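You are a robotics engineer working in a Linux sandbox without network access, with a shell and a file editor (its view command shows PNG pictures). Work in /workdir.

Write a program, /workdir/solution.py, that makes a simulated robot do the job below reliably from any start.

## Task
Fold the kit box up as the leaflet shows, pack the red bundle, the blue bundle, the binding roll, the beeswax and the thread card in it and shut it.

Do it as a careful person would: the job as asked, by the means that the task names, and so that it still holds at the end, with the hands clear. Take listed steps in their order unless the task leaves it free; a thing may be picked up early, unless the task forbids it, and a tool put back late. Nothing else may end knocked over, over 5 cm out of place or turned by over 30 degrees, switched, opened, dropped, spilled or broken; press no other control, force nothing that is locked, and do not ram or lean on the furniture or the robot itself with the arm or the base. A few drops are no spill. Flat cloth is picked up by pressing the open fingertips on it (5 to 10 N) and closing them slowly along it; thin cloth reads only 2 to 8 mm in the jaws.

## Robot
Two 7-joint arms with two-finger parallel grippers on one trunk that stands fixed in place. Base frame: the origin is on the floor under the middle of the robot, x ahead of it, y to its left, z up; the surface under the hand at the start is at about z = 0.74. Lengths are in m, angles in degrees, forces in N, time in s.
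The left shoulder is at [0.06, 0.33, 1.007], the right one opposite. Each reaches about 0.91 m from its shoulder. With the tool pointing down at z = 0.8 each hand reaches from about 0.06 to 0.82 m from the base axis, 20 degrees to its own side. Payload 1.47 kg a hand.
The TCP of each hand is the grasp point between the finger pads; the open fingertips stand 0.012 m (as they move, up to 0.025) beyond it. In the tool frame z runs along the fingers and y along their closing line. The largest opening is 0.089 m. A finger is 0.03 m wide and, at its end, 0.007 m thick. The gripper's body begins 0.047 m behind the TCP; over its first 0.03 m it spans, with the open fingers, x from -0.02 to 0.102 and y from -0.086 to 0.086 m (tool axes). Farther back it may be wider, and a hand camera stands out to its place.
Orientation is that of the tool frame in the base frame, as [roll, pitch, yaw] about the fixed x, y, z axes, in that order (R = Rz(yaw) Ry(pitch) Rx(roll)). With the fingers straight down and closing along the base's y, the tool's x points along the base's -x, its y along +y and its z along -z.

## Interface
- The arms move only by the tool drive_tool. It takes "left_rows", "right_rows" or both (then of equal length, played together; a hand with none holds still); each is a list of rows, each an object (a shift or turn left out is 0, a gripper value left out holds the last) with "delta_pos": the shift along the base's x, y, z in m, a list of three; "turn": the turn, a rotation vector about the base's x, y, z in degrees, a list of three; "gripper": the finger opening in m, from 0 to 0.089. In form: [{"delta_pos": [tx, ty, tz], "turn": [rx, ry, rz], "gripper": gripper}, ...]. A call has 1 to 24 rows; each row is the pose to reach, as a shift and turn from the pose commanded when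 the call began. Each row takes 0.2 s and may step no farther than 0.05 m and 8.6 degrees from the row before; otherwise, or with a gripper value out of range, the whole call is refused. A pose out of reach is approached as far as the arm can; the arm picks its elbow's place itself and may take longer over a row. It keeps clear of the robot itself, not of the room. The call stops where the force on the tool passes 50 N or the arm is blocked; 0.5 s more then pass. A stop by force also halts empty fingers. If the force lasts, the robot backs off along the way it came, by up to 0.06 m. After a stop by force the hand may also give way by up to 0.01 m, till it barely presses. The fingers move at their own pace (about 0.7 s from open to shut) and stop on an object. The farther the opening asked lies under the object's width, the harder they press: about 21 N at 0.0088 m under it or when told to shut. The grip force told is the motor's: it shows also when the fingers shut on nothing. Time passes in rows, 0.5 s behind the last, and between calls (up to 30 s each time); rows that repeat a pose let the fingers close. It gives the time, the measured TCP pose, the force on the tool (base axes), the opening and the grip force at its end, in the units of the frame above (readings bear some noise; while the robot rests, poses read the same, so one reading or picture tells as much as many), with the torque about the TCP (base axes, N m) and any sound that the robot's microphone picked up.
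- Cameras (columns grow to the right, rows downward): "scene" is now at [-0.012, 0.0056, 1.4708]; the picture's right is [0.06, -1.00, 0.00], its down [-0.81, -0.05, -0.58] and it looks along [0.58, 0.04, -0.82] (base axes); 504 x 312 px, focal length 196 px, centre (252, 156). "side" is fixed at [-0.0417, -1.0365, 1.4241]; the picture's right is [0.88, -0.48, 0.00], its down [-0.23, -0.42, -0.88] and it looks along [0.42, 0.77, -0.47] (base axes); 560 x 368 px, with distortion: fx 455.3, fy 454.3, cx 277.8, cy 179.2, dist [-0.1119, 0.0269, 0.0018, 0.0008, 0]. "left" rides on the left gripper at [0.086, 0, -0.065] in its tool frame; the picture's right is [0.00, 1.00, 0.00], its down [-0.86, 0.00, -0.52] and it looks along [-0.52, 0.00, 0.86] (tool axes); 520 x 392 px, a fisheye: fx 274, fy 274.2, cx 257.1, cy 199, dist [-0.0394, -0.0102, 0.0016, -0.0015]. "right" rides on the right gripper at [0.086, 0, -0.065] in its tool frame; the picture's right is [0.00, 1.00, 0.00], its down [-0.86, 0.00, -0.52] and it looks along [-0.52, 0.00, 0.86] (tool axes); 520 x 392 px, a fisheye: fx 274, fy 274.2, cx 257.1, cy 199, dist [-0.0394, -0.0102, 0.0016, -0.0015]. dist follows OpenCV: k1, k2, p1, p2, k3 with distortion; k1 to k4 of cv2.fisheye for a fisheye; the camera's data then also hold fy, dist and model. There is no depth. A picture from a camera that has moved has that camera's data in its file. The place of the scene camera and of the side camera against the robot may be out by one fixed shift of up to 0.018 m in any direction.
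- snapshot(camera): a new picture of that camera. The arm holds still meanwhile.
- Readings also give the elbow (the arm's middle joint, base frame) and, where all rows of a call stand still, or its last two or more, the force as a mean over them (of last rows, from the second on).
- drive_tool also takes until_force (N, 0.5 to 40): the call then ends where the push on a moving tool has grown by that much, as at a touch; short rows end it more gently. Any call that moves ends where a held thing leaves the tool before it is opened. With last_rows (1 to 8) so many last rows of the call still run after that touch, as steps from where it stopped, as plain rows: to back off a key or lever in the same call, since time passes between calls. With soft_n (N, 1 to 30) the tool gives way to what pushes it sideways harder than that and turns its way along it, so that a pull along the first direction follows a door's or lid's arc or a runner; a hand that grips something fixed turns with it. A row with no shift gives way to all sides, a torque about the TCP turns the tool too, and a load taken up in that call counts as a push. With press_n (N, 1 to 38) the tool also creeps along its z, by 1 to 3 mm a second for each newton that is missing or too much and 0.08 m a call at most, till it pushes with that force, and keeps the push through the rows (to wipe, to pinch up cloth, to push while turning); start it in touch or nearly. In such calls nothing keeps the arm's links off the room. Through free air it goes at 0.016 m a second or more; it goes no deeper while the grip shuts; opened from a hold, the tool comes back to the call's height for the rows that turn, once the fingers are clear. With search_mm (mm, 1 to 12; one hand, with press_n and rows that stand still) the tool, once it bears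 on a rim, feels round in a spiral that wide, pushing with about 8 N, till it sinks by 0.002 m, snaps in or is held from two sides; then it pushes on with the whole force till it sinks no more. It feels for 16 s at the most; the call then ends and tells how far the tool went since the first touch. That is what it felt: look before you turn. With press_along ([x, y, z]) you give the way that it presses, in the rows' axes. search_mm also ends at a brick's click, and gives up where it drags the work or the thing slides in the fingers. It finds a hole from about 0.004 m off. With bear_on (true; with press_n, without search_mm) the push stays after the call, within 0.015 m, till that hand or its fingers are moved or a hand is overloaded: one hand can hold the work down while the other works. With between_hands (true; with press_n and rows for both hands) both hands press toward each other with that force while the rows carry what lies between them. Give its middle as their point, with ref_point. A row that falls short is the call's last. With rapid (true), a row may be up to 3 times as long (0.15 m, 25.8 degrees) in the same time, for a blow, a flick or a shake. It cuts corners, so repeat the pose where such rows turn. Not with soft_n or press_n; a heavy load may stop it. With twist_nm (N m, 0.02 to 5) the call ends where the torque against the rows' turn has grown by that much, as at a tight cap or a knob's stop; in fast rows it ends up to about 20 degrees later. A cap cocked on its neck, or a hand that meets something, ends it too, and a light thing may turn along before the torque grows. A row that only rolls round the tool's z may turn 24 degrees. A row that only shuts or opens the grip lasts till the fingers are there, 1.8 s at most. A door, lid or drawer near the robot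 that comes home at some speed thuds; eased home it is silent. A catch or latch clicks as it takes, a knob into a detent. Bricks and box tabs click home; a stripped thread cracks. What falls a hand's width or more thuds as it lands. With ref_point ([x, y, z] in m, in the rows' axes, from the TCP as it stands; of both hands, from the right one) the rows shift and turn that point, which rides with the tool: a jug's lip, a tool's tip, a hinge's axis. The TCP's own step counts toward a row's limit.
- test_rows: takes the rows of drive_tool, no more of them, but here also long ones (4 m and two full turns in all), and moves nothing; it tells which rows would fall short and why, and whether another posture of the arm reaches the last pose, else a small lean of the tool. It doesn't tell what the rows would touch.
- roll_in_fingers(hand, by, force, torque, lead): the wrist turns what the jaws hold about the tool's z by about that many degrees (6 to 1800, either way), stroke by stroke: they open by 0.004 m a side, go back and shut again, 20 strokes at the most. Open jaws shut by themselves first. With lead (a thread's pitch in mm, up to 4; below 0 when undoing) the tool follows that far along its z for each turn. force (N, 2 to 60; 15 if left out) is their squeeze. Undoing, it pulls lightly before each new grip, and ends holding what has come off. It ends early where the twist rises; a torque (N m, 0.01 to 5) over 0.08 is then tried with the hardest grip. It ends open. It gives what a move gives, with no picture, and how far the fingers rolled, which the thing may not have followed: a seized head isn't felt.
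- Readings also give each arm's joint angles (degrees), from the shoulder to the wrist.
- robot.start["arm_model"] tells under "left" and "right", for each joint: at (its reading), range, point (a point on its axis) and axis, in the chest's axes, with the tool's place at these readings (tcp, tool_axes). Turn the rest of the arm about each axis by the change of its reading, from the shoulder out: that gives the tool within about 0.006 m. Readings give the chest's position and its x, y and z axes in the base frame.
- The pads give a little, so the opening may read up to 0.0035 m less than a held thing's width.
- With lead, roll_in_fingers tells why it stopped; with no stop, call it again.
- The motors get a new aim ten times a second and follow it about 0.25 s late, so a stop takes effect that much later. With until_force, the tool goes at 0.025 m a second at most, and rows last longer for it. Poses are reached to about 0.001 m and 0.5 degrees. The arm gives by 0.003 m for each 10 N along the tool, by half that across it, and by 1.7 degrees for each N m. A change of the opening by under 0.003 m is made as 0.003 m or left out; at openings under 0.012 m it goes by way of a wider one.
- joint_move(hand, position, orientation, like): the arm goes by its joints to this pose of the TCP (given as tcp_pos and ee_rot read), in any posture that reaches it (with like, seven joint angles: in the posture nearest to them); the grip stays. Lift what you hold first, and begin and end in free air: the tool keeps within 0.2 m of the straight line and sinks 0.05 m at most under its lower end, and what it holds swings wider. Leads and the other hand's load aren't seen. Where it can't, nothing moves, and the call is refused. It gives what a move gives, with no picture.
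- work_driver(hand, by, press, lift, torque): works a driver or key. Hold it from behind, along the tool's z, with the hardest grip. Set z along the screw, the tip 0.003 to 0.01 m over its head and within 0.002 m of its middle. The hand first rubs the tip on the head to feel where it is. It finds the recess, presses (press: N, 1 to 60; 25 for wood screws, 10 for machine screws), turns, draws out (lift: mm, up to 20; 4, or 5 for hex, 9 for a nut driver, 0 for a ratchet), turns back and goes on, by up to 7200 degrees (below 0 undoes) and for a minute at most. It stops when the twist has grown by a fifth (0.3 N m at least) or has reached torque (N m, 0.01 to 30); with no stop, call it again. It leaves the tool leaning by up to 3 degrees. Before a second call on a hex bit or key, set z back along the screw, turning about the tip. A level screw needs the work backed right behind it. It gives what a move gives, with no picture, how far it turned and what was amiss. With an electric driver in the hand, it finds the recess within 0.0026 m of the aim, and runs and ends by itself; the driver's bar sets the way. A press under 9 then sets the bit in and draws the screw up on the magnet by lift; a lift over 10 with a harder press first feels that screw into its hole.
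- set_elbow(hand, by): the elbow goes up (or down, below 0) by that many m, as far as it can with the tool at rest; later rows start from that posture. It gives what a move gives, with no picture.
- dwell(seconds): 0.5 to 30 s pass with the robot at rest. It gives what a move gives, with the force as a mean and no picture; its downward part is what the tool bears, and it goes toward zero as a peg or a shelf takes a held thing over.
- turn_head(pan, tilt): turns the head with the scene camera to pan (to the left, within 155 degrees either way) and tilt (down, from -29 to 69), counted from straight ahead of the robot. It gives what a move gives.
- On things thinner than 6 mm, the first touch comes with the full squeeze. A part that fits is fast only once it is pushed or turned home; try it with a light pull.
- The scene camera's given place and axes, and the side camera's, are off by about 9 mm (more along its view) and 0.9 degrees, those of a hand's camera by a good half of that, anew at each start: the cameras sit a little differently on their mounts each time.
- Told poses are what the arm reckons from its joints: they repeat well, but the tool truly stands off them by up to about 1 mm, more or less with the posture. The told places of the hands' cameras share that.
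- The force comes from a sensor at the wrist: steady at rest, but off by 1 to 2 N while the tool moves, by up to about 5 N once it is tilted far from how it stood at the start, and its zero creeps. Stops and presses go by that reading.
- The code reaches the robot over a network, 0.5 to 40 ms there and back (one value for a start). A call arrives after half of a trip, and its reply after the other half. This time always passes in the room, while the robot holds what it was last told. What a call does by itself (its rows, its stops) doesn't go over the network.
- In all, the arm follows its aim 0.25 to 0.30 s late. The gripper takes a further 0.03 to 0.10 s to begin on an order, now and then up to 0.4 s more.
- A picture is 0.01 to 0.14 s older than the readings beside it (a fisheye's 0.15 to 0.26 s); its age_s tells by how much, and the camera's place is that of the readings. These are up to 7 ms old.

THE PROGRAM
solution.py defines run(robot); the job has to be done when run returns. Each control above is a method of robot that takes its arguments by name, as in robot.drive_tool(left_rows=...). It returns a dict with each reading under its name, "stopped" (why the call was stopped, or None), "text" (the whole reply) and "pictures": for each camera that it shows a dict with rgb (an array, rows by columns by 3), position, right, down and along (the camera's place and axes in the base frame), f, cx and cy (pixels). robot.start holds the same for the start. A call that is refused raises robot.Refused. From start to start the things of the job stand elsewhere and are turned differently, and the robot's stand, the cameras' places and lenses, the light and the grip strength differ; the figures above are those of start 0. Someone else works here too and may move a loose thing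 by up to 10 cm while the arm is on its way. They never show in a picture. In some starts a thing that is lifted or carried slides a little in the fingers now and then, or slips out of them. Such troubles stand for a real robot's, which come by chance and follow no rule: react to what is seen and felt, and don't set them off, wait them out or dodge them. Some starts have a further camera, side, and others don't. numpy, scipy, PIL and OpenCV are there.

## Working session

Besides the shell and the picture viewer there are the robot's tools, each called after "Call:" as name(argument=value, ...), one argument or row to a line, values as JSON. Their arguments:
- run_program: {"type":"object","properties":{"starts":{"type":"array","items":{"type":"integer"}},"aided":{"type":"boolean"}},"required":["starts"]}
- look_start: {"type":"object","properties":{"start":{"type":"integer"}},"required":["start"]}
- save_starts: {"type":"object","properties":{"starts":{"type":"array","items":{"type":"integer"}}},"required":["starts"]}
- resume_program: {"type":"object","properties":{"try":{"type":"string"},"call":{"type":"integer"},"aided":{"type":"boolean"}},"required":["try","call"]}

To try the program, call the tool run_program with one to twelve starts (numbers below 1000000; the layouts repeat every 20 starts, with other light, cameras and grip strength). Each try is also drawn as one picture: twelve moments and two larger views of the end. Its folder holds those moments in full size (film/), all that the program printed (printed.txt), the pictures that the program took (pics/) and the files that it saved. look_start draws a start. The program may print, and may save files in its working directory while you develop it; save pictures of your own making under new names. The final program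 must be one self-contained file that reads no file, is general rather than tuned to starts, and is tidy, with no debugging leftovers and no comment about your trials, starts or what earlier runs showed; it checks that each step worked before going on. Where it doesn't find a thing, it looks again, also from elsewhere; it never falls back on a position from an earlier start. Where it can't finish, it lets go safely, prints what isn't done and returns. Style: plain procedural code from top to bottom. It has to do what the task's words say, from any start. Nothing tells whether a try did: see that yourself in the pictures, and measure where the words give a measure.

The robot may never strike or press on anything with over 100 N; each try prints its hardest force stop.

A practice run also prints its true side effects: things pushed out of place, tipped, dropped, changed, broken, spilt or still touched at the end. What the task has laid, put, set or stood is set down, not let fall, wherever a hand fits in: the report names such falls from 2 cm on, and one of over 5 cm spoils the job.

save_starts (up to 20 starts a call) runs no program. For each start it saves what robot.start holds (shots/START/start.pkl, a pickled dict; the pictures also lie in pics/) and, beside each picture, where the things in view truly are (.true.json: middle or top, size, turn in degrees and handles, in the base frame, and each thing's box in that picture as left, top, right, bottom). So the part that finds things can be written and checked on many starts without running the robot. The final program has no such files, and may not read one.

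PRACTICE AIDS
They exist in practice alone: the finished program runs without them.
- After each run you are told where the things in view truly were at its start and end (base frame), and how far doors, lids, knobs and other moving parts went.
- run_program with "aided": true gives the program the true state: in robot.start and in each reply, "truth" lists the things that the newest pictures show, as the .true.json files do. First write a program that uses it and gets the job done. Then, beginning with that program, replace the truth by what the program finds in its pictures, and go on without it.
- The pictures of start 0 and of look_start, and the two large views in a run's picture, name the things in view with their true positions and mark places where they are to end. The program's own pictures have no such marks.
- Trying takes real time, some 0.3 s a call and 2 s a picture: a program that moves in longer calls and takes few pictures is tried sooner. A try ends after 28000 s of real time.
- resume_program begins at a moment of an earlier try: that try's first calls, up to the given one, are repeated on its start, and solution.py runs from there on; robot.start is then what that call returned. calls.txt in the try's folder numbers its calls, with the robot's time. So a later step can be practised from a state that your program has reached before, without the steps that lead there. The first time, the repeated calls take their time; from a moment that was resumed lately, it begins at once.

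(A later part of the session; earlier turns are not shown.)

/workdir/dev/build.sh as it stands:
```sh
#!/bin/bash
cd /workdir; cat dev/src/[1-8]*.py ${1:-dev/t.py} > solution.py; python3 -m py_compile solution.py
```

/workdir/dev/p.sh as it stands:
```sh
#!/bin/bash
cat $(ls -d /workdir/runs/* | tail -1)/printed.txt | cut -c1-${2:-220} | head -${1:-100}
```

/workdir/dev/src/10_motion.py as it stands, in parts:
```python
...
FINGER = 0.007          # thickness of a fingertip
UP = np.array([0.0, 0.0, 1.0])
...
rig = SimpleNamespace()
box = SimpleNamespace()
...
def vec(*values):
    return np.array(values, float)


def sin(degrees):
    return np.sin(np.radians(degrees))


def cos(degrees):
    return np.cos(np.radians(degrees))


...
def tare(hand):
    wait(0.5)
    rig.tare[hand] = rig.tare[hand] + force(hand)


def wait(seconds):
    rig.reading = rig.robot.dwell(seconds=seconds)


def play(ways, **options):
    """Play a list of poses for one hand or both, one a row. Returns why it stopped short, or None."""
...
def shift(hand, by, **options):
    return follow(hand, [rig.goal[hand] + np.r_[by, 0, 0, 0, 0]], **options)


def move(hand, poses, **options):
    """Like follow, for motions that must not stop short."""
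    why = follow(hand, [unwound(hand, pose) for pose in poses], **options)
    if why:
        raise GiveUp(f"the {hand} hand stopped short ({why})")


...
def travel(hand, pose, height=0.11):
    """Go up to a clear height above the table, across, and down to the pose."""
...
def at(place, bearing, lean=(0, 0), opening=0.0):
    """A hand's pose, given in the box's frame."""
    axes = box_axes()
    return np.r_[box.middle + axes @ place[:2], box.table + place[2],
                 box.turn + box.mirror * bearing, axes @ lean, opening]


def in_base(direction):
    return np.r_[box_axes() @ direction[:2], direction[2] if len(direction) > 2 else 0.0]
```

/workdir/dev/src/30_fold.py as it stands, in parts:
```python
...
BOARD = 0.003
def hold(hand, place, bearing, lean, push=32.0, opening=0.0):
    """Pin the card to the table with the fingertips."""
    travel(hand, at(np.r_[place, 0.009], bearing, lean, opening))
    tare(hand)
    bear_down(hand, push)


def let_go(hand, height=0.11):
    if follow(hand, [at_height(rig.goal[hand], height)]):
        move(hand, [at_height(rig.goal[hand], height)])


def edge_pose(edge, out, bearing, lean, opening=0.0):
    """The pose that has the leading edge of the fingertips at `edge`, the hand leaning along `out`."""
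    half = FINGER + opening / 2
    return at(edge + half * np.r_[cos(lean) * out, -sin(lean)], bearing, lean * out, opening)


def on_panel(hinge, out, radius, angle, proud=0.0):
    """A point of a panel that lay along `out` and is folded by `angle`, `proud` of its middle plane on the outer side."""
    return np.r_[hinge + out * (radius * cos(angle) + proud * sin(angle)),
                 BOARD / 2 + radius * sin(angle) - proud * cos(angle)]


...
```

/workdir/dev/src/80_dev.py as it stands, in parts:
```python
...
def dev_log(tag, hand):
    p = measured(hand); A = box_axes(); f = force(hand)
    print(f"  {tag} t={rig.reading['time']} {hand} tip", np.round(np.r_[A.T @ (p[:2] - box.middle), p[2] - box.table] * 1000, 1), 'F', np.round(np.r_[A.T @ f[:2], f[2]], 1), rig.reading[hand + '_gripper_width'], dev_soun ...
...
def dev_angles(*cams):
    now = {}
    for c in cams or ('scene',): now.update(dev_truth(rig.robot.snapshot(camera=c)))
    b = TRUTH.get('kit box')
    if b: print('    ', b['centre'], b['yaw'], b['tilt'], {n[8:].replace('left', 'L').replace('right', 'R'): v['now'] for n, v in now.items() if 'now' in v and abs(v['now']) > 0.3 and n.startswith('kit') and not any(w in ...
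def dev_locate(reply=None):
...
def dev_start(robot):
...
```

Call:
resume_program(
  try="031_start9",
  call=260,
  aided=true,
)

```text
start 9: the program ran to its end; ended at 457 s after 67 calls; force stops 0; side effects: kit box lid is still touched; picture: runs/032_start9/film.png
truly, at the start (base frame, m): kit box middle [0.427, 0.109, 0.741], turned -178.0 degrees; red bundle middle [0.385, 0.39, 0.749], turned 115.0 degrees; kit box inside top [0.427, 0.107, 0.743], turned -178.0 degrees; blue bundle middle [0.536, 0.391, 0.749], turned -58.0 degrees; binding roll middle [0.49, -0.332, 0.75], turned 164.0 degrees; beeswax middle [0.638, -0.173, 0.749], turned -67.0 degrees; thread card middle [0.71, -0.168, 0.748], turned -169.0 degrees; kit box left lid wing middle [0.541, -0.127, 0.741], turned to 0.0 degrees (shut 90.0, open 0.0); kit box lid flap middle [0.439, -0.238, 0.741], turned to 0.0 degrees (shut 90.0, open 0.0); kit box lid middle [0.436, -0.127, 0.741], turned to 0.0 degrees (shut 90.0, open 0.0); kit box inner wall middle [0.421, 0.284, 0.741], turned to 0.0 degrees (shut 90.0, open 0.0); kit box wall top middle [0.422, 0.257, 0.741], turned to -0.0 degrees (shut 90.0, open 0.0); kit box front wall middle [0.423, 0.229, 0.741], turned to -0.0 degrees (shut 90.0, open 0.0); kit box left front ear middle [0.539, 0.235, 0.741], turned to -0.0 degrees (shut 90.0, open 0.0); kit box right lid wing middle [0.33, -0.134, 0.741], turned to 0.0 degrees (shut 90.0, open 0.0); kit box left back ear middle [0.547, -0.008, 0.741], turned to 0.0 degrees (shut 90.0, open 0.0)
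truly, at the end (base frame, m): kit box middle [0.448, 0.092, 0.742], turned 178.0 degrees; red bundle middle [0.385, 0.39, 0.749], turned 115.0 degrees; kit box inside top [0.448, 0.091, 0.743], turned 178.0 degrees; blue bundle middle [0.536, 0.391, 0.749], turned -58.0 degrees; binding roll middle [0.415, -0.378, 0.75], turned 162.0 degrees; beeswax middle [0.638, -0.173, 0.749], turned -67.0 degrees; thread card middle [0.71, -0.168, 0.748], turned -169.0 degrees; kit box lid middle [0.439, -0.144, 0.741], turned to 0.1 degrees (shut 90.0, open 0.0); kit box back wall middle [0.443, -0.028, 0.741], turned to -0.1 degrees (shut 90.0, open 0.0); kit box left lid wing middle [0.526, -0.15, 0.76], turned to 88.5 degrees (shut 90.0, open 0.0); kit box left back ear middle [0.509, -0.004, 0.766], turned to 88.6 degrees (shut 90.0, open 0.0); kit box right lid wing middle [0.354, -0.144, 0.76], turned to 95.2 degrees (shut 90.0, open 0.0); kit box lid flap middle [0.435, -0.243, 0.76], turned to 67.1 degrees (shut 90.0, open 0.0); kit box left side middle [0.539, 0.089, 0.766], turned to 89.1 degrees (shut 90.0, open 0.0); kit box right side middle [0.356, 0.096, 0.766], turned to 89.1 degrees (shut 90.0, open 0.0); kit box inner wall middle [0.451, 0.182, 0.766], turned to 90.5 degrees (shut 90.0, open 0.0)
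truly, parts that move: kit box left lid wing turns from 90 (shut) to 0 (open) degrees: 0 at the start, 0 to 149.3 on the way, 88.5 at the end; kit box lid flap turns from 90 (shut) to 0 (open) degrees: 0 at the start, 0 to 114.8 on the way, 67.1 at the end; kit box lid turns from 90 (shut) to 0 (open) degrees: 0 at the start, 0 to 0.1 on the way, 0.1 at the end; kit box inner wall turns from 90 (shut) to 0 (open) degrees: 0 at the start, 0 to 90.5 on the way, 90.5 at the end; kit box wall top turns from 90 (shut) to 0 (open) degrees: -0 at the start, -0 to 88.7 on the way, 88.6 at the end; kit box front wall turns from 90 (shut) to 0 (open) degrees: -0 at the start, -0 to 89.4 on the way, 89.4 at the end; kit box left front ear turns from 90 (shut) to 0 (open) degrees: -0 at the start, -0 to 89.6 on the way, 89.6 at the end; kit box right lid wing turns from 90 (shut) to 0 (open) degrees: 0 at the start, 0 to 160.3 on the way, 95.2 at the end
  preload t=375.0 right tip [-137.1 -240.6   -0. ] F [-3.4 -0.1  5.6] 0.0 
  preload t=376.7 right tip [-131.6 -240.6   -0. ] F [-17.7   1.4  13.3] 0.0 
  preload t=378.5 right tip [-130.2 -241.    -0.2] F [-16.7   1.    8.5] 0.0 
  preload t=380.2 right tip [-128.2 -242.    -0.2] F [-16.9   1.    6.2] 0.0 
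  preload t=381.9 right tip [-127.1 -242.5   -0.1] F [-17.1   0.1   4.5] 0.0 
  lifted t=385.6 right tip [-118.2 -244.2   18.3] F [-17.2  -3.7   2.1] 0.0 
     other t=385.6 left tip [  38.2 -232.     6.2] F [ 5.7 -0.5 31.9] 0.0 
     [0.451, 0.089, 0.742] 179.0 0 {'R lid wing': 28.4, 'L lid wing': 88.5}
  pried t=387.4 right tip [ -95.6 -242.5   38.2] F [-7.  -2.8  6.9] 0.0 
     [0.451, 0.089, 0.742] 179.0 0 {'R lid wing': 70.7, 'L lid wing': 88.5}
  overfolded t=403.7 right tip [ -63.4 -239.4   11.1] F [-2.6 -1.3  3.9] 0.0 
     [0.451, 0.089, 0.742] 179.0 0 {'R lid wing': 160.3, 'L lid wing': 88.5}
     [0.451, 0.089, 0.742] 179.0 0 {'L lid wing': 88.5, 'R lid wing': 95.4}
  preload t=429.5 right tip [   0.7 -377.4   -0.1] F [-0.7 -1.9  4.1] 0.0 
  preload t=431.2 right tip [   0.5 -372.5   -0.1] F [ -0.1 -17.2   5.1] 0.0 
  lifted t=435.0 right tip [   0.1 -366.    19.5] F [  0.2 -16.1   4.7] 0.0 
     other t=435.0 left tip [   8.8 -194.1    7.2] F [-4.9  4.7 34. ] 0.0 
     [0.448, 0.092, 0.742] 178.0 0 {'lid flap': 30.7, 'L lid wing': 88.5, 'R lid wing': 95.2}
  pried t=436.7 right tip [   0.2 -347.4   36.2] F [-3.9 -8.2 10.6] 0.0 
     [0.448, 0.092, 0.742] 178.0 0 {'lid flap': 68.3, 'L lid wing': 88.5, 'R lid wing': 95.2}
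  overfolded t=453.2 right tip [   1.1 -319.9   28.4] F [-0.1 -2.   2.5] 0.0 
     [0.448, 0.092, 0.742] 178.0 0 {'lid flap': 114.8, 'L lid wing': 88.5, 'R lid wing': 95.2}
     [0.448, 0.092, 0.742] 178.0 0 {'lid flap': 67.1, 'L lid wing': 88.5, 'R lid wing': 95.2}
     [0.448, 0.092, 0.742] 178.0 0 {'L lid wing': 88.5, 'R lid wing': 95.2, 'lid flap': 67.1}
```

```bash
cd /workdir && dev/p.sh 80 | cut -c1-250; tail -4 runs/032_start9/calls.txt
```

```text
  preload t=375.0 right tip [-137.1 -240.6   -0. ] F [-3.4 -0.1  5.6] 0.0 
  preload t=376.7 right tip [-131.6 -240.6   -0. ] F [-17.7   1.4  13.3] 0.0 
  preload t=378.5 right tip [-130.2 -241.    -0.2] F [-16.7   1.    8.5] 0.0 
  preload t=380.2 right tip [-128.2 -242.    -0.2] F [-16.9   1.    6.2] 0.0 
  preload t=381.9 right tip [-127.1 -242.5   -0.1] F [-17.1   0.1   4.5] 0.0 
  lifted t=385.6 right tip [-118.2 -244.2   18.3] F [-17.2  -3.7   2.1] 0.0 
     other t=385.6 left tip [  38.2 -232.     6.2] F [ 5.7 -0.5 31.9] 0.0 
     [0.451, 0.089, 0.742] 179.0 0 {'R lid wing': 28.4, 'L lid wing': 88.5}
  pried t=387.4 right tip [ -95.6 -242.5   38.2] F [-7.  -2.8  6.9] 0.0 
     [0.451, 0.089, 0.742] 179.0 0 {'R lid wing': 70.7, 'L lid wing': 88.5}
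  overfolded t=403.7 right tip [ -63.4 -239.4   11.1] F [-2.6 -1.3  3.9] 0.0 
     [0.451, 0.089, 0.742] 179.0 0 {'R lid wing': 160.3, 'L lid wing': 88.5}
     [0.451, 0.089, 0.742] 179.0 0 {'L lid wing': 88.5, 'R lid wing': 95.4}
  preload t=429.5 right tip [   0.7 -377.4   -0.1] F [-0.7 -1.9  4.1] 0.0 
  preload t=431.2 right tip [   0.5 -372.5   -0.1] F [ -0.1 -17.2   5.1] 0.0 
  lifted t=435.0 right tip [   0.1 -366.    19.5] F [  0.2 -16.1   4.7] 0.0 
     other t=435.0 left tip [   8.8 -194.1    7.2] F [-4.9  4.7 34. ] 0.0 
     [0.448, 0.092, 0.742] 178.0 0 {'lid flap': 30.7, 'L lid wing': 88.5, 'R lid wing': 95.2}
  pried t=436.7 right tip [   0.2 -347.4   36.2] F [-3.9 -8.2 10.6] 0.0 
     [0.448, 0.092, 0.742] 178.0 0 {'lid flap': 68.3, 'L lid wing': 88.5, 'R lid wing': 95.2}
  overfolded t=453.2 right tip [   1.1 -319.9   28.4] F [-0.1 -2.   2.5] 0.0 
     [0.448, 0.092, 0.742] 178.0 0 {'lid flap': 114.8, 'L lid wing': 88.5, 'R lid wing': 95.2}
     [0.448, 0.092, 0.742] 178.0 0 {'lid flap': 67.1, 'L lid wing': 88.5, 'R lid wing': 95.2}
     [0.448, 0.092, 0.742] 178.0 0 {'L lid wing': 88.5, 'R lid wing': 95.2, 'lid flap': 67.1}
324 455.7 s snapshot
325 456.6 s drive_tool
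326 456.7 s snapshot
327 456.7 s snapshot
```

```bash
cd /workdir && cat >> dev/src/30_fold.py <<'EOF'


def raise_back():
    hand, holder = box.lid_hand, box.front_hand
    out, hinge = vec(0, -1), vec(0, -0.0966)
    travel(hand, at(vec(0, -0.36, 0.12), 0, opening=0.05))
    hold(holder, vec(0, 0.03), 0, vec(0, 12), 15)
    dev_locate()

    def gripping(a, opening=0.0):
        lean = min(a * 0.6, 35)
        corner = on_panel(hinge, out, 0.231, a)
        return at(corner + 0.012 * vec(0, sin(lean), cos(lean)), 0, (0, lean), opening)
    travel(hand, at(vec(0, -0.333, 0.0135), 0, opening=0.05))
    tare(hand)
    move(hand, [gripping(0, 0.02)] + [gripping(0)] * 5)
    dev_log('grip', hand); dev_angles(hand)
    for span in ((2, 20), (22, 50), (53, 75), (78, 91)):
        move(hand, [gripping(a) for a in np.arange(span[0], span[1] + 1, 3)])
        dev_log('raise', hand); dev_angles('scene')
    wait(8)
    move(hand, [gripping(a) for a in np.arange(88, 53, -3)])
    dev_log('back', hand); dev_angles('scene')
    move(hand, [gripping(55, 0.05)] * 4)
    shift(hand, 0.06 * in_base(vec(0, sin(33), cos(33))))
    dev_angles('scene', hand)
EOF
cat > dev/t.py <<'EOF'
def run(robot):
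    dev_start(robot); HIDE.extend(['ear', 'side', 'front', 'inner', 'top'])
    F, K = box.front_hand, box.lid_hand
    travel(F, at(vec(0, 0.05, 0.12), 0))
    raise_back()
EOF
dev/build.sh
```

```text
(no output)
```

Call:
resume_program(
  try="032_start9",
  call=325,
  aided=true,
)

```text
start 9: the program ran to its end; ended at 500 s after 32 calls; force stops 0; side effects: kit box is still touched; picture: runs/033_start9/film.png
truly, at the start (base frame, m): kit box middle [0.427, 0.109, 0.741], turned -178.0 degrees; red bundle middle [0.385, 0.39, 0.749], turned 115.0 degrees; kit box inside top [0.427, 0.107, 0.743], turned -178.0 degrees; blue bundle middle [0.536, 0.391, 0.749], turned -58.0 degrees; binding roll middle [0.49, -0.332, 0.75], turned 164.0 degrees; beeswax middle [0.638, -0.173, 0.749], turned -67.0 degrees; thread card middle [0.71, -0.168, 0.748], turned -169.0 degrees; kit box left lid wing middle [0.541, -0.127, 0.741], turned to 0.0 degrees (shut 90.0, open 0.0); kit box lid flap middle [0.439, -0.238, 0.741], turned to 0.0 degrees (shut 90.0, open 0.0); kit box lid middle [0.436, -0.127, 0.741], turned to 0.0 degrees (shut 90.0, open 0.0); kit box inner wall middle [0.421, 0.284, 0.741], turned to 0.0 degrees (shut 90.0, open 0.0); kit box wall top middle [0.422, 0.257, 0.741], turned to -0.0 degrees (shut 90.0, open 0.0); kit box front wall middle [0.423, 0.229, 0.741], turned to -0.0 degrees (shut 90.0, open 0.0); kit box left front ear middle [0.539, 0.235, 0.741], turned to -0.0 degrees (shut 90.0, open 0.0); kit box right lid wing middle [0.33, -0.134, 0.741], turned to 0.0 degrees (shut 90.0, open 0.0); kit box left back ear middle [0.547, -0.008, 0.741], turned to 0.0 degrees (shut 90.0, open 0.0)
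truly, at the end (base frame, m): kit box middle [0.446, 0.094, 0.741], turned 177.0 degrees; red bundle middle [0.385, 0.39, 0.749], turned 115.0 degrees; kit box inside top [0.446, 0.092, 0.743], turned 177.0 degrees; blue bundle middle [0.536, 0.391, 0.749], turned -58.0 degrees; binding roll middle [0.415, -0.378, 0.75], turned 162.0 degrees; beeswax middle [0.638, -0.173, 0.749], turned -67.0 degrees; thread card middle [0.71, -0.168, 0.748], turned -169.0 degrees; kit box inner wall middle [0.45, 0.184, 0.766], turned to 90.5 degrees (shut 90.0, open 0.0); kit box front wall middle [0.451, 0.191, 0.766], turned to 89.4 degrees (shut 90.0, open 0.0); kit box wall top middle [0.451, 0.188, 0.79], turned to 88.6 degrees (shut 90.0, open 0.0); kit box right front ear middle [0.388, 0.19, 0.766], turned to 89.6 degrees (shut 90.0, open 0.0); kit box left side middle [0.538, 0.09, 0.766], turned to 89.1 degrees (shut 90.0, open 0.0); kit box right side middle [0.355, 0.098, 0.766], turned to 89.1 degrees (shut 90.0, open 0.0); kit box left back ear middle [0.507, -0.002, 0.766], turned to 88.8 degrees (shut 90.0, open 0.0); kit box right back ear middle [0.377, 0.004, 0.766], turned to 89.8 degrees (shut 90.0, open 0.0); kit box back wall middle [0.441, -0.023, 0.754], turned to 32.1 degrees (shut 90.0, open 0.0)
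truly, parts that move: kit box left lid wing turns from 90 (shut) to 0 (open) degrees: 0 at the start, 0 to 88.6 on the way, 88.4 at the end; kit box lid flap turns from 90 (shut) to 0 (open) degrees: 0 at the start, 0 to 114.8 on the way, 64.3 at the end; kit box lid turns from 90 (shut) to 0 (open) degrees: 0 at the start, -0.9 to 12.5 on the way, -0.9 at the end; kit box inner wall turns from 90 (shut) to 0 (open) degrees: 0 at the start, 0 to 90.5 on the way, 90.5 at the end; kit box wall top turns from 90 (shut) to 0 (open) degrees: -0 at the start, -0 to 88.7 on the way, 88.6 at the end; kit box front wall turns from 90 (shut) to 0 (open) degrees: -0 at the start, -0 to 89.4 on the way, 89.4 at the end; kit box left front ear turns from 90 (shut) to 0 (open) degrees: -0 at the start, -0 to -0 on the way, -0 at the end; kit box right lid wing turns from 90 (shut) to 0 (open) degrees: 0 at the start, 0 to 160.3 on the way, 95.2 at the end
  grip t=478.2 right tip [   0.6 -328.6   13.9] F [-0.7 -2.1  3.2] 0.0032 
     [0.447, 0.094, 0.741] 178.0 0 {'lid flap': 90.3, 'R lid wing': 95.2, 'L lid wing': 88.4}
  raise t=480.2 right tip [  -0.3 -311.9   91.7] F [-0.3 -0.3 -0.6] 0.0028 
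     [0.446, 0.094, 0.741] 177.0 0 {'lid flap': 80.1, 'lid': 10.3, 'L lid wing': 88.4, 'R lid wing': 95.2}
  raise t=482.7 right tip [  -0.  -243.4  185.3] F [ 1.5 -1.  -0.3] 0.0028 
     [0.446, 0.094, 0.741] 177.0 0 {'lid flap': 68.3, 'lid': 12.5, 'L lid wing': 88.4, 'R lid wing': 95.2}
  raise t=484.9 right tip [   0.1 -154.9  232.8] F [ 2.  -1.3  1.4] 0.0028 
     [0.446, 0.094, 0.741] 177.0 0 {'lid flap': 49.1, 'lid': 11.6, 'back wall': 64.5}
  raise t=486.4 right tip [  0.3 -90.8 242.4] F [ 1.3 -0.9  1. ] 0.0032 
     [0.446, 0.094, 0.741] 177.0 0 {'lid flap': 33.2, 'lid': 9.9, 'back wall': 82.2}
  back t=497.9 right tip [  -0.4 -224.2  200.3] F [-0.9 -2.7  3.5] 0.0032 
     [0.446, 0.094, 0.741] 177.0 0 {'lid flap': 68.1, 'lid': 4.4, 'R lid wing': 95.2, 'L lid wing': 88.4}
     [0.446, 0.094, 0.741] 177.0 0 {'back wall': 32.1, 'lid flap': 64.3}
```

View /workdir/runs/033_start9/film.png

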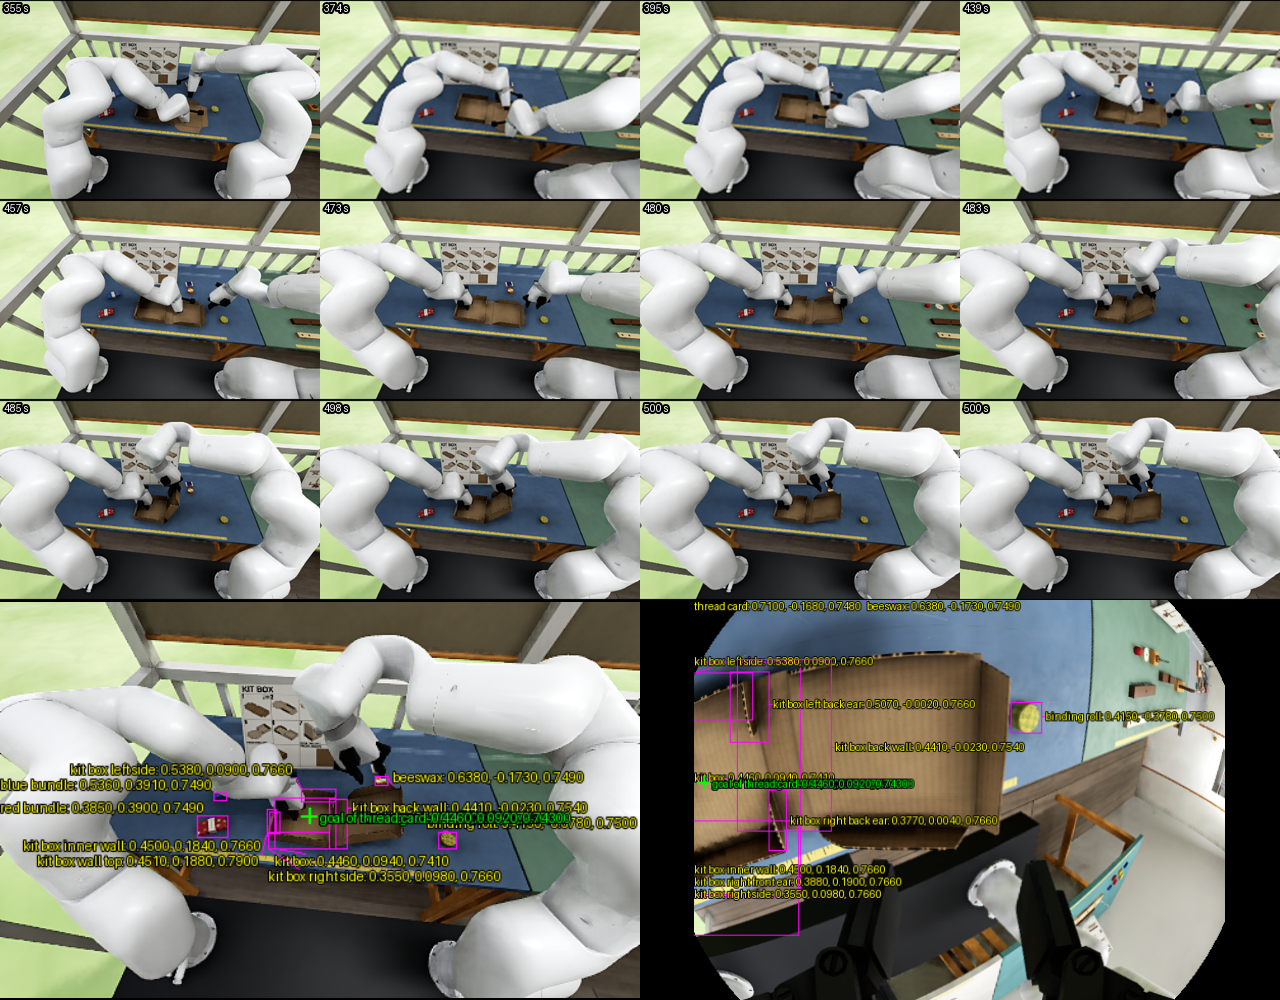

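```bash
cd /workdir && tail -3 runs/033_start9/calls.txt; cat >> dev/src/30_fold.py <<'EOF'


def shut_lid():
    hand, guide = box.lid_hand, box.front_hand
    out, hinge = vec(0, -1), vec(0, -0.0966)

    def pushing(a):
        wall = min(a, 90)
        lean = np.interp(a, (90, 180), (25, 12))
        inset = np.interp(a, (100, 150), (0.025, 0.05))
        root = on_panel(hinge, out, 0.048, wall)
        corner = on_panel(root[:2], out, 0.183, a, BOARD / 2) + UP * (root[2] - BOARD / 2)
        slope = max(a, 90 - lean)
        return edge_pose(corner + inset * vec(0, cos(slope), -sin(slope)) + UP * 2 * FINGER * sin(lean) * np.clip((a - 165) / 15, 0, 1), out, 0, lean)
    let_go(guide)
    travel(guide, edge_pose(vec(0, 0.0835, 0.064), -out, 0, 25))
    tare(guide)
    play({guide: [rig.goal[guide]] * 10}, press_n=15, press_along=in_base(vec(0, -0.2, -1)).tolist(), bear_on=True)
    dev_log('guide', guide)
    first = pushing(20)
    travel(hand, first + np.r_[in_base(out) * 0.02, 0, 0, 0, 0], 0.25)
    dev_locate(); tare(hand)
    for span in ((20, 90), (93, 120), (123, 150), (152, 160), (162, 166), (168, 172)):
        move(hand, [pushing(a) for a in np.arange(span[0], span[1] + 1, 2)])
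        dev_log('shut %d' % span[1], hand); dev_log('   ', guide); dev_angles('scene', guide, hand)
    move(guide, [rig.goal[guide] + np.r_[in_base(vec(0, 0.03, 0.015)), 0, 0, 0, 0], rig.goal[guide] + np.r_[in_base(vec(0, 0.08, 0.05)), 0, 0, 0, 0]])
    dev_angles('scene', guide, hand)
    for span in ((174, 176), (178, 180), (181, 182)):
        move(hand, [pushing(a) for a in np.arange(span[0], span[1] + 1, 1)])
        dev_log('shut %d' % span[1], hand); dev_angles('scene', guide, hand)
    wait(10)
    let_go(hand, 0.2); dev_angles('scene', guide, hand)
    wait(5); dev_angles('scene', guide, hand)
EOF
cat > dev/t.py <<'EOF'
def run(robot):
    dev_start(robot); HIDE.extend(['ear', 'side', 'front', 'inner', 'top'])
    shut_lid()
EOF
dev/build.sh
```

```text
355 500.1 s drive_tool
356 500.2 s snapshot
357 500.2 s snapshot
```

Call:
resume_program(
  try="033_start9",
  call=355,
  aided=true,
)

```text
start 9: the program ran to its end; ended at 553 s after 60 calls; force stops 0; side effects: kit box flap is still touched; picture: runs/034_start9/film.png
truly, at the start (base frame, m): kit box middle [0.427, 0.109, 0.741], turned -178.0 degrees; red bundle middle [0.385, 0.39, 0.749], turned 115.0 degrees; kit box inside top [0.427, 0.107, 0.743], turned -178.0 degrees; blue bundle middle [0.536, 0.391, 0.749], turned -58.0 degrees; binding roll middle [0.49, -0.332, 0.75], turned 164.0 degrees; beeswax middle [0.638, -0.173, 0.749], turned -67.0 degrees; thread card middle [0.71, -0.168, 0.748], turned -169.0 degrees; kit box left lid wing middle [0.541, -0.127, 0.741], turned to 0.0 degrees (shut 90.0, open 0.0); kit box lid flap middle [0.439, -0.238, 0.741], turned to 0.0 degrees (shut 90.0, open 0.0); kit box lid middle [0.436, -0.127, 0.741], turned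 to 0.0 degrees (shut 90.0, open 0.0); kit box inner wall middle [0.421, 0.284, 0.741], turned to 0.0 degrees (shut 90.0, open 0.0); kit box wall top middle [0.422, 0.257, 0.741], turned to -0.0 degrees (shut 90.0, open 0.0); kit box front wall middle [0.423, 0.229, 0.741], turned to -0.0 degrees (shut 90.0, open 0.0); kit box left front ear middle [0.539, 0.235, 0.741], turned to -0.0 degrees (shut 90.0, open 0.0); kit box right lid wing middle [0.33, -0.134, 0.741], turned to 0.0 degrees (shut 90.0, open 0.0); kit box left back ear middle [0.547, -0.008, 0.741], turned to 0.0 degrees (shut 90.0, open 0.0)
truly, at the end (base frame, m): kit box middle [0.448, 0.086, 0.742], turned 177.0 degrees; red bundle middle [0.385, 0.39, 0.749], turned 115.0 degrees; kit box inside top [0.448, 0.084, 0.743], turned 177.0 degrees; blue bundle middle [0.536, 0.391, 0.749], turned -58.0 degrees; binding roll middle [0.415, -0.378, 0.75], turned 162.0 degrees; beeswax middle [0.638, -0.173, 0.749], turned -67.0 degrees; thread card middle [0.71, -0.168, 0.748], turned -169.0 degrees; kit box lid flap middle [0.45, 0.125, 0.928], turned to -24.5 degrees (shut 90.0, open 0.0); kit box wall top middle [0.452, 0.179, 0.79], turned to 89.4 degrees (shut 90.0, open 0.0); kit box front wall middle [0.452, 0.183, 0.766], turned to 89.4 degrees (shut 90.0, open 0.0); kit box inner wall middle [0.452, 0.176, 0.766], turned to 89.8 degrees (shut 90.0, open 0.0); kit box lid middle [0.446, 0.049, 0.85], turned to 59.5 degrees (shut 90.0, open 0.0); kit box right lid wing middle [0.361, 0.067, 0.838], turned to 94.6 degrees (shut 90.0, open 0.0); kit box left lid wing middle [0.534, 0.06, 0.838], turned to 88.4 degrees (shut 90.0, open 0.0); kit box right side middle [0.356, 0.09, 0.766], turned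 to 89.2 degrees (shut 90.0, open 0.0); kit box left side middle [0.539, 0.082, 0.766], turned to 89.2 degrees (shut 90.0, open 0.0)
truly, parts that move: kit box left lid wing turns from 90 (shut) to 0 (open) degrees: 0 at the start, 0 to 88.5 on the way, 88.4 at the end; kit box lid flap turns from 90 (shut) to 0 (open) degrees: 0 at the start, -83.7 to 90.3 on the way, -24.5 at the end; kit box lid turns from 90 (shut) to 0 (open) degrees: 0 at the start, -1 to 89.5 on the way, 59.5 at the end; kit box inner wall turns from 90 (shut) to 0 (open) degrees: 0 at the start, 0 to 90.5 on the way, 89.8 at the end; kit box wall top turns from 90 (shut) to 0 (open) degrees: -0 at the start, -0 to 89.6 on the way, 89.4 at the end; kit box front wall turns from 90 (shut) to 0 (open) degrees: -0 at the start, -0 to 90.5 on the way, 89.4 at the end; kit box left front ear turns from 90 (shut) to 0 (open) degrees: -0 at the start, -0 to 90.9 on the way, 89.6 at the end; kit box right lid wing turns from 90 (shut) to 0 (open) degrees: 0 at the start, 0 to 95.2 on the way, 94.6 at the end
  guide t=507.0 left tip [ 1.5 86.1 51. ] F [-4.   0.5 13.1] 0.0 
  shut 90 t=520.1 right tip [   0.3 -104.2  204.4] F [ 0.1 -0.6 -0. ] 0.0 
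      t=520.1 left tip [ 1.  86.1 51. ] F [-3.5  0.  16.5] 0.0 
     [0.447, 0.094, 0.742] 177.0 0 {'lid flap': 64.4, 'lid': 7.3, 'R lid wing': 95.2, 'L lid wing': 88.4}
  shut 120 t=523.5 right tip [  0.2 -32.4 178.2] F [ 0.2 -0.7  0.6] 0.0 
      t=523.5 left tip [ 1.  86.1 51. ] F [-3.3 -0.2 16.3] 0.0 
     [0.447, 0.094, 0.742] 177.0 0 {'lid flap': 64.4, 'lid': 27.6, 'R lid wing': 95.2, 'L lid wing': 88.4}
  shut 150 t=526.9 right tip [  2.3   5.6 124.3] F [ -4.3 -13.9  14.3] 0.0 
      t=526.9 left tip [ 3.  91.  51.5] F [-1.5 13.1 11.2] 0.0 
     [0.449, 0.095, 0.741] 177.0 0 {'lid': 63.2, 'lid flap': 33.2, 'R lid wing': 95.0, 'L lid wing': 88.4}
  shut 160 t=528.4 right tip [ 0.6 20.9 99.9] F [-2.3 -5.4  9.3] 0.0 
      t=528.4 left tip [ 2.9 88.5 49.3] F [-1.4  5.7 15.8] 0.0 
     [0.448, 0.086, 0.741] 177.0 0 {'lid': 67.9, 'lid flap': -57.8, 'R lid wing': 94.6, 'L lid wing': 88.4}
  shut 166 t=529.6 right tip [ 0.9 25.1 83.4] F [-0.8 -2.8  4. ] 0.0 
      t=529.6 left tip [ 2.9 88.5 49.3] F [-1.1  5.1 14.9] 0.0 
     [0.448, 0.086, 0.741] 177.0 0 {'lid': 75.8, 'lid flap': -83.7, 'R lid wing': 94.6, 'L lid wing': 88.4}
  shut 172 t=530.8 right tip [-0.6 28.3 69.7] F [0.1 0.1 0.3] 0.0 
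      t=530.8 left tip [ 2.8 87.8 49.2] F [-1.1  3.9 14.9] 0.0 
     [0.448, 0.086, 0.741] 177.0 0 {'lid flap': -66.9, 'lid': 85.5, 'R lid wing': 94.6, 'L lid wing': 88.4, 'back wall': 86.7}
     [0.448, 0.085, 0.741] 177.0 0 {'lid': 84.7, 'lid flap': -27.7, 'R lid wing': 94.6, 'L lid wing': 88.4, 'back wall': 87.3}
  shut 176 t=533.1 right tip [ 0.4 29.3 61. ] F [ 0.1 -0.3  0.3] 0.0 
     [0.448, 0.085, 0.741] 177.0 0 {'lid': 86.8, 'lid flap': -27.7, 'R lid wing': 94.6, 'L lid wing': 88.4}
  shut 180 t=534.3 right tip [ 0.5 30.3 53.2] F [-0.2  0.2  0.6] 0.0 
     [0.448, 0.085, 0.741] 177.0 0 {'lid': 89.1, 'lid flap': -27.6, 'R lid wing': 94.6, 'L lid wing': 88.4}
  shut 182 t=535.3 right tip [ 1.  30.2 51.7] F [-1.9 -2.1  5.9] 0.0 
     [0.448, 0.086, 0.741] 177.0 0 {'lid': 89.5, 'lid flap': -27.7, 'R lid wing': 94.6, 'L lid wing': 88.4}
     [0.448, 0.086, 0.742] 177.0 0 {'lid flap': -24.9, 'lid': 59.5, 'R lid wing': 94.6, 'L lid wing': 88.4}
     [0.448, 0.086, 0.742] 177.0 0 {'lid flap': -24.5, 'lid': 59.5, 'R lid wing': 94.6, 'L lid wing': 88.4}
```

```bash
cd /workdir && dev/p.sh 80 | cut -c1-250 | head -12
```

```text
  guide t=507.0 left tip [ 1.5 86.1 51. ] F [-4.   0.5 13.1] 0.0 
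  shut 90 t=520.1 right tip [   0.3 -104.2  204.4] F [ 0.1 -0.6 -0. ] 0.0 
      t=520.1 left tip [ 1.  86.1 51. ] F [-3.5  0.  16.5] 0.0 
     [0.447, 0.094, 0.742] 177.0 0 {'lid flap': 64.4, 'lid': 7.3, 'R lid wing': 95.2, 'L lid wing': 88.4}
  shut 120 t=523.5 right tip [  0.2 -32.4 178.2] F [ 0.2 -0.7  0.6] 0.0 
      t=523.5 left tip [ 1.  86.1 51. ] F [-3.3 -0.2 16.3] 0.0 
     [0.447, 0.094, 0.742] 177.0 0 {'lid flap': 64.4, 'lid': 27.6, 'R lid wing': 95.2, 'L lid wing': 88.4}
  shut 150 t=526.9 right tip [  2.3   5.6 124.3] F [ -4.3 -13.9  14.3] 0.0 
      t=526.9 left tip [ 3.  91.  51.5] F [-1.5 13.1 11.2] 0.0 
     [0.449, 0.095, 0.741] 177.0 0 {'lid': 63.2, 'lid flap': 33.2, 'R lid wing': 95.0, 'L lid wing': 88.4}
  shut 160 t=528.4 right tip [ 0.6 20.9 99.9] F [-2.3 -5.4  9.3] 0.0 
      t=528.4 left tip [ 2.9 88.5 49.3] F [-1.4  5.7 15.8] 0.0 
```

```bash
cd /workdir
python3 - <<'EOF'
p='/workdir/dev/src/30_fold.py'
s=open(p).read()
s=s[:s.index('def shut_lid():')]
s+='''def shut_lid():
    hand, tucker = box.lid_hand, box.front_hand
    out, hinge = vec(0, -1), vec(0, -0.0966)
    lean, opening = 35, 0.07

    def on_lid(a, radius):
        root = on_panel(hinge, out, 0.048, min(a, 90))
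        return on_panel(root[:2], out, radius, a, BOARD / 2) + UP * (root[2] - BOARD / 2)

    def pushing(a):
        slope = max(a, 90 - lean)
        inset = np.interp(a, (120, 160), (0.02, 0.118))
        tilt = lean - max(0, a - 160)
        gap = np.interp(a, (90, 120), (0, opening))
        contact = on_lid(a, 0.183) + inset * vec(0, cos(slope), -sin(slope))
        return edge_pose(contact + FINGER * vec(0, cos(tilt), sin(tilt)) * np.clip((a - 135) / 20, 0, 1), out, 0, tilt, gap)

    def tucking(a, bend, radius=0.02):
        root = on_lid(a, 0.183) - vec(0, sin(a), cos(a)) * -BOARD / 2
        return edge_pose(on_panel(root[:2], out, radius, a + bend, BOARD / 2) + UP * (root[2] - BOARD / 2), -out, 0, 25)
    let_go(tucker)
    travel(tucker, edge_pose(vec(0, 0.087, 0.064), -out, 0, 20))
    tare(tucker)
    play({tucker: [rig.goal[tucker]] * 10}, press_n=15, press_along=in_base(vec(0, -0.15, -1)).tolist(), bear_on=True)
    dev_log('guide', tucker)
    first = pushing(20)
    travel(hand, first + np.r_[in_base(out) * 0.02, 0, 0, 0, 0], 0.25)
    dev_locate(); tare(hand)
    move(hand, [pushing(a) for a in np.arange(20, 118, 3)])
    dev_log('shut', hand); dev_angles('scene', tucker)
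    move(tucker, [rig.goal[tucker] + np.r_[in_base(vec(0, 0.0, 0.015)), 0, 0, 0, 0], edge_pose(vec(0, 0.15, 0.09), -out, 0, 25)])
    for span in ((118, 140), (142, 160)):
        move(hand, [pushing(a) for a in np.arange(span[0], span[1] + 1, 2)])
        dev_log('shut %d' % span[1], hand); dev_angles('scene', tucker, hand)
    move(tucker, [tucking(160, 35) + np.r_[in_base(vec(0, 0.01, 0.01)), 0, 0, 0, 0]]); tare(tucker)
    for span in ((35, 70), (75, 90), (95, 115)):
        move(tucker, [tucking(160, b) for b in np.arange(span[0], span[1] + 1, 5)])
        dev_log('tuck %d' % span[1], tucker); dev_log('   ', hand); dev_angles('scene', tucker, hand)
    for span in ((161, 166), (167, 172)):
        angles = np.arange(span[0], span[1] + 1, 1)
        play({tucker: [tucking(a, 115 - (a - 160) * 0.5) for a in angles], hand: [pushing(a) for a in angles]})
        dev_log('down %d' % span[1], tucker); dev_log('   ', hand); dev_angles('scene', tucker, hand)
    move(tucker, [rig.goal[tucker] + np.r_[in_base(vec(0, 0.03, 0.005)), 0, 0, 0, 0], rig.goal[tucker] + np.r_[in_base(vec(0, 0.06, 0.05)), 0, 0, 0, 0]])
    dev_angles('scene', tucker, hand)
    for span in ((173, 178), (179, 184)):
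        move(hand, [pushing(a) for a in np.arange(span[0], span[1] + 1, 1)])
        dev_log('shut %d' % span[1], hand); dev_angles('scene', tucker, hand)
    wait(10)
    move(hand, [rig.goal[hand] + np.r_[in_base(vec(0, -0.008, 0.004)), 0, 0, 0, 0]])
    let_go(hand, 0.15); dev_angles('scene', tucker, hand)
    wait(10); dev_angles('scene', tucker, hand)
'''
s=s.replace("root = on_lid(a, 0.183) - vec(0, sin(a), cos(a)) * -BOARD / 2","root = on_lid(a, 0.183) + vec(0, sin(a), cos(a)) * BOARD / 2")
open(p,'w').write(s)
EOF
dev/build.sh
```

```text
(no output)
```

Call:
resume_program(
  try="033_start9",
  call=355,
  aided=true,
)

```text
start 9: the program ran to its end; ended at 566 s after 67 calls; force stops 0; side effects: kit box flap is still touched; picture: runs/035_start9/film.png
truly, at the start (base frame, m): kit box middle [0.427, 0.109, 0.741], turned -178.0 degrees; red bundle middle [0.385, 0.39, 0.749], turned 115.0 degrees; kit box inside top [0.427, 0.107, 0.743], turned -178.0 degrees; blue bundle middle [0.536, 0.391, 0.749], turned -58.0 degrees; binding roll middle [0.49, -0.332, 0.75], turned 164.0 degrees; beeswax middle [0.638, -0.173, 0.749], turned -67.0 degrees; thread card middle [0.71, -0.168, 0.748], turned -169.0 degrees; kit box left lid wing middle [0.541, -0.127, 0.741], turned to 0.0 degrees (shut 90.0, open 0.0); kit box lid flap middle [0.439, -0.238, 0.741], turned to 0.0 degrees (shut 90.0, open 0.0); kit box lid middle [0.436, -0.127, 0.741], turned to 0.0 degrees (shut 90.0, open 0.0); kit box inner wall middle [0.421, 0.284, 0.741], turned to 0.0 degrees (shut 90.0, open 0.0); kit box wall top middle [0.422, 0.257, 0.741], turned to -0.0 degrees (shut 90.0, open 0.0); kit box front wall middle [0.423, 0.229, 0.741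], turned to -0.0 degrees (shut 90.0, open 0.0); kit box left front ear middle [0.539, 0.235, 0.741], turned to -0.0 degrees (shut 90.0, open 0.0); kit box right lid wing middle [0.33, -0.134, 0.741], turned to 0.0 degrees (shut 90.0, open 0.0); kit box left back ear middle [0.547, -0.008, 0.741], turned to 0.0 degrees (shut 90.0, open 0.0)
truly, at the end (base frame, m): kit box middle [0.453, 0.251, 0.741], turned 178.0 degrees; red bundle middle [0.385, 0.403, 0.749], turned 113.0 degrees; kit box inside top [0.453, 0.249, 0.743], turned 178.0 degrees; blue bundle middle [0.536, 0.396, 0.749], turned -57.0 degrees; binding roll middle [0.415, -0.378, 0.75], turned 162.0 degrees; beeswax middle [0.638, -0.173, 0.749], turned -67.0 degrees; thread card middle [0.71, -0.168, 0.748], turned -169.0 degrees; kit box lid middle [0.447, 0.102, 0.87], turned to 11.4 degrees (shut 90.0, open 0.0); kit box lid flap middle [0.446, 0.087, 0.971], turned to 64.2 degrees (shut 90.0, open 0.0); kit box wall top middle [0.457, 0.344, 0.79], turned to 88.6 degrees (shut 90.0, open 0.0); kit box inner wall middle [0.457, 0.341, 0.766], turned to 90.6 degrees (shut 90.0, open 0.0); kit box right side middle [0.362, 0.255, 0.766], turned to 89.1 degrees (shut 90.0, open 0.0); kit box left side middle [0.545, 0.247, 0.766], turned to 89.1 degrees (shut 90.0, open 0.0); kit box front wall middle [0.458, 0.348, 0.766], turned to 89.4 degrees (shut 90.0, open 0.0); kit box right lid wing middle [0.363, 0.122, 0.879], turned to 95.2 degrees (shut 90.0, open 0.0); kit box left lid wing middle [0.535, 0.115, 0.879], turned to 88.4 degrees (shut 90.0, open 0.0)
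truly, parts that move: kit box left lid wing turns from 90 (shut) to 0 (open) degrees: 0 at the start, 0 to 88.4 on the way, 88.4 at the end; kit box lid flap turns from 90 (shut) to 0 (open) degrees: 0 at the start, 0 to 64.3 on the way, 64.2 at the end; kit box lid turns from 90 (shut) to 0 (open) degrees: 0 at the start, -1 to 25.1 on the way, 11.4 at the end; kit box inner wall turns from 90 (shut) to 0 (open) degrees: 0 at the start, 0 to 90.6 on the way, 90.6 at the end; kit box wall top turns from 90 (shut) to 0 (open) degrees: -0 at the start, -0 to 88.6 on the way, 88.6 at the end; kit box front wall turns from 90 (shut) to 0 (open) degrees: -0 at the start, -0 to 89.7 on the way, 89.4 at the end; kit box left front ear turns from 90 (shut) to 0 (open) degrees: -0 at the start, -0 to 89.9 on the way, 89.6 at the end; kit box right lid wing turns from 90 (shut) to 0 (open) degrees: 0 at the start, 0 to 95.2 on the way, 95.2 at the end
  guide t=506.7 left tip [ 2.6 91.5 50.9] F [-3.3  1.1 12.1] 0.0 
  shut t=519.2 right tip [  0.1 -56.9 175.9] F [ 0.3 -0.9  0.3] 0.06 
     [0.448, 0.094, 0.742] 177.0 0 {'lid': 25.1, 'lid flap': 64.3, 'R lid wing': 95.2, 'L lid wing': 88.4}
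  shut 140 t=523.3 right tip [  0.1 -42.9 101.2] F [ 0.5 -0.1  0.5] 0.07 
     [0.454, 0.247, 0.741] 178.0 0 {'lid': 11.1, 'R lid wing': 95.2, 'L lid wing': 88.4, 'lid flap': 64.3}
  shut 160 t=525.9 right tip [  0.  -65.   53.1] F [ 0.2 -0.  -0.2] 0.07 
     [0.454, 0.247, 0.742] 178.0 0 {'lid': 9.6, 'back wall': 51.6, 'R lid wing': 95.2}
  tuck 70 t=530.1 left tip [-1.9 95.  86.8] F [0.  0.  0.2] 0.0 
      t=530.1 right tip [  0.4 -64.7  53.5] F [ 0.3 -0.2 -0.1] 0.07 
     [0.454, 0.247, 0.742] 178.0 0 {'lid': 9.5, 'back wall': 51.8, 'R lid wing': 95.2, 'L lid wing': 88.4, 'lid flap': 64.3}
  tuck 90 t=531.5 left tip [-2.3 89.8 83.3] F [0.  0.  0.2] 0.0 
      t=531.5 right tip [  0.4 -64.7  53.5] F [ 0.2 -0.  -0.1] 0.07 
     [0.454, 0.248, 0.742] 178.0 0 {'lid': 9.4, 'back wall': 51.8, 'R lid wing': 95.2, 'L lid wing': 88.4, 'lid flap': 64.3}
  tuck 115 t=533.0 left tip [-2.7 81.1 81.7] F [ 0.  0. -0.] 0.0 
      t=533.0 right tip [  0.5 -64.7  53.5] F [0.2 0.2 0.1] 0.07 
     [0.454, 0.248, 0.742] 178.0 0 {'lid': 9.4, 'back wall': 51.8, 'R lid wing': 95.2, 'L lid wing': 88.4, 'lid flap': 64.3}
  down 166 t=535.0 left tip [-2.4 86.1 63.1] F [-0.1 -0.2  0.3] 0.0 
      t=535.0 right tip [  0.7 -63.7  50.7] F [ 0.  -0.3 -0.2] 0.07 
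     [0.454, 0.248, 0.741] 178.0 0 {'lid': 9.4, 'back wall': 54.0, 'R lid wing': 95.2, 'L lid wing': 88.4}
  down 172 t=536.7 left tip [-2.7 88.2 44.2] F [ 0.1 -0.1  0.4] 0.0 
      t=536.7 right tip [  1.  -64.7  46.7] F [-0.1 -0.2 -0.3] 0.07 
     [0.453, 0.248, 0.742] 178.0 0 {'back wall': 55.8, 'lid': 9.4, 'R lid wing': 95.2, 'L lid wing': 88.4}
     [0.453, 0.249, 0.742] 178.0 0 {'lid': 9.4, 'back wall': 55.9, 'R lid wing': 95.2, 'L lid wing': 88.4}
  shut 178 t=540.5 right tip [  0.4 -65.3  43.4] F [ 0.1 -0.2 -0.2] 0.07 
     [0.453, 0.249, 0.742] 178.0 0 {'lid': 9.4, 'back wall': 57.8, 'R lid wing': 95.2}
  shut 184 t=542.2 right tip [ -0.2 -65.8  39.8] F [ 0.2 -0.4 -0.3] 0.07 
     [0.453, 0.25, 0.742] 178.0 0 {'lid': 9.4, 'back wall': 59.3, 'R lid wing': 95.2}
     [0.453, 0.251, 0.741] 178.0 0 {'lid': 11.3, 'lid flap': 64.2, 'R lid wing': 95.2, 'L lid wing': 88.4}
     [0.453, 0.251, 0.741] 178.0 0 {'lid': 11.4, 'lid flap': 64.2, 'R lid wing': 95.2, 'L lid wing': 88.4}
```

```bash
cd /workdir && dev/p.sh 80 | cut -c1-250 | head -24
```

```text
  guide t=506.7 left tip [ 2.6 91.5 50.9] F [-3.3  1.1 12.1] 0.0 
  shut t=519.2 right tip [  0.1 -56.9 175.9] F [ 0.3 -0.9  0.3] 0.06 
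     [0.448, 0.094, 0.742] 177.0 0 {'lid': 25.1, 'lid flap': 64.3, 'R lid wing': 95.2, 'L lid wing': 88.4}
  shut 140 t=523.3 right tip [  0.1 -42.9 101.2] F [ 0.5 -0.1  0.5] 0.07 
     [0.454, 0.247, 0.741] 178.0 0 {'lid': 11.1, 'R lid wing': 95.2, 'L lid wing': 88.4, 'lid flap': 64.3}
  shut 160 t=525.9 right tip [  0.  -65.   53.1] F [ 0.2 -0.  -0.2] 0.07 
     [0.454, 0.247, 0.742] 178.0 0 {'lid': 9.6, 'back wall': 51.6, 'R lid wing': 95.2}
  tuck 70 t=530.1 left tip [-1.9 95.  86.8] F [0.  0.  0.2] 0.0 
      t=530.1 right tip [  0.4 -64.7  53.5] F [ 0.3 -0.2 -0.1] 0.07 
     [0.454, 0.247, 0.742] 178.0 0 {'lid': 9.5, 'back wall': 51.8, 'R lid wing': 95.2, 'L lid wing': 88.4, 'lid flap': 64.3}
  tuck 90 t=531.5 left tip [-2.3 89.8 83.3] F [0.  0.  0.2] 0.0 
      t=531.5 right tip [  0.4 -64.7  53.5] F [ 0.2 -0.  -0.1] 0.07 
     [0.454, 0.248, 0.742] 178.0 0 {'lid': 9.4, 'back wall': 51.8, 'R lid wing': 95.2, 'L lid wing': 88.4, 'lid flap': 64.3}
  tuck 115 t=533.0 left tip [-2.7 81.1 81.7] F [ 0.  0. -0.] 0.0 
      t=533.0 right tip [  0.5 -64.7  53.5] F [0.2 0.2 0.1] 0.07 
     [0.454, 0.248, 0.742] 178.0 0 {'lid': 9.4, 'back wall': 51.8, 'R lid wing': 95.2, 'L lid wing': 88.4, 'lid flap': 64.3}
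  down 166 t=535.0 left tip [-2.4 86.1 63.1] F [-0.1 -0.2  0.3] 0.0 
      t=535.0 right tip [  0.7 -63.7  50.7] F [ 0.  -0.3 -0.2] 0.07 
     [0.454, 0.248, 0.741] 178.0 0 {'lid': 9.4, 'back wall': 54.0, 'R lid wing': 95.2, 'L lid wing': 88.4}
  down 172 t=536.7 left tip [-2.7 88.2 44.2] F [ 0.1 -0.1  0.4] 0.0 
      t=536.7 right tip [  1.  -64.7  46.7] F [-0.1 -0.2 -0.3] 0.07 
     [0.453, 0.248, 0.742] 178.0 0 {'back wall': 55.8, 'lid': 9.4, 'R lid wing': 95.2, 'L lid wing': 88.4}
     [0.453, 0.249, 0.742] 178.0 0 {'lid': 9.4, 'back wall': 55.9, 'R lid wing': 95.2, 'L lid wing': 88.4}
  shut 178 t=540.5 right tip [  0.4 -65.3  43.4] F [ 0.1 -0.2 -0.2] 0.07 
```

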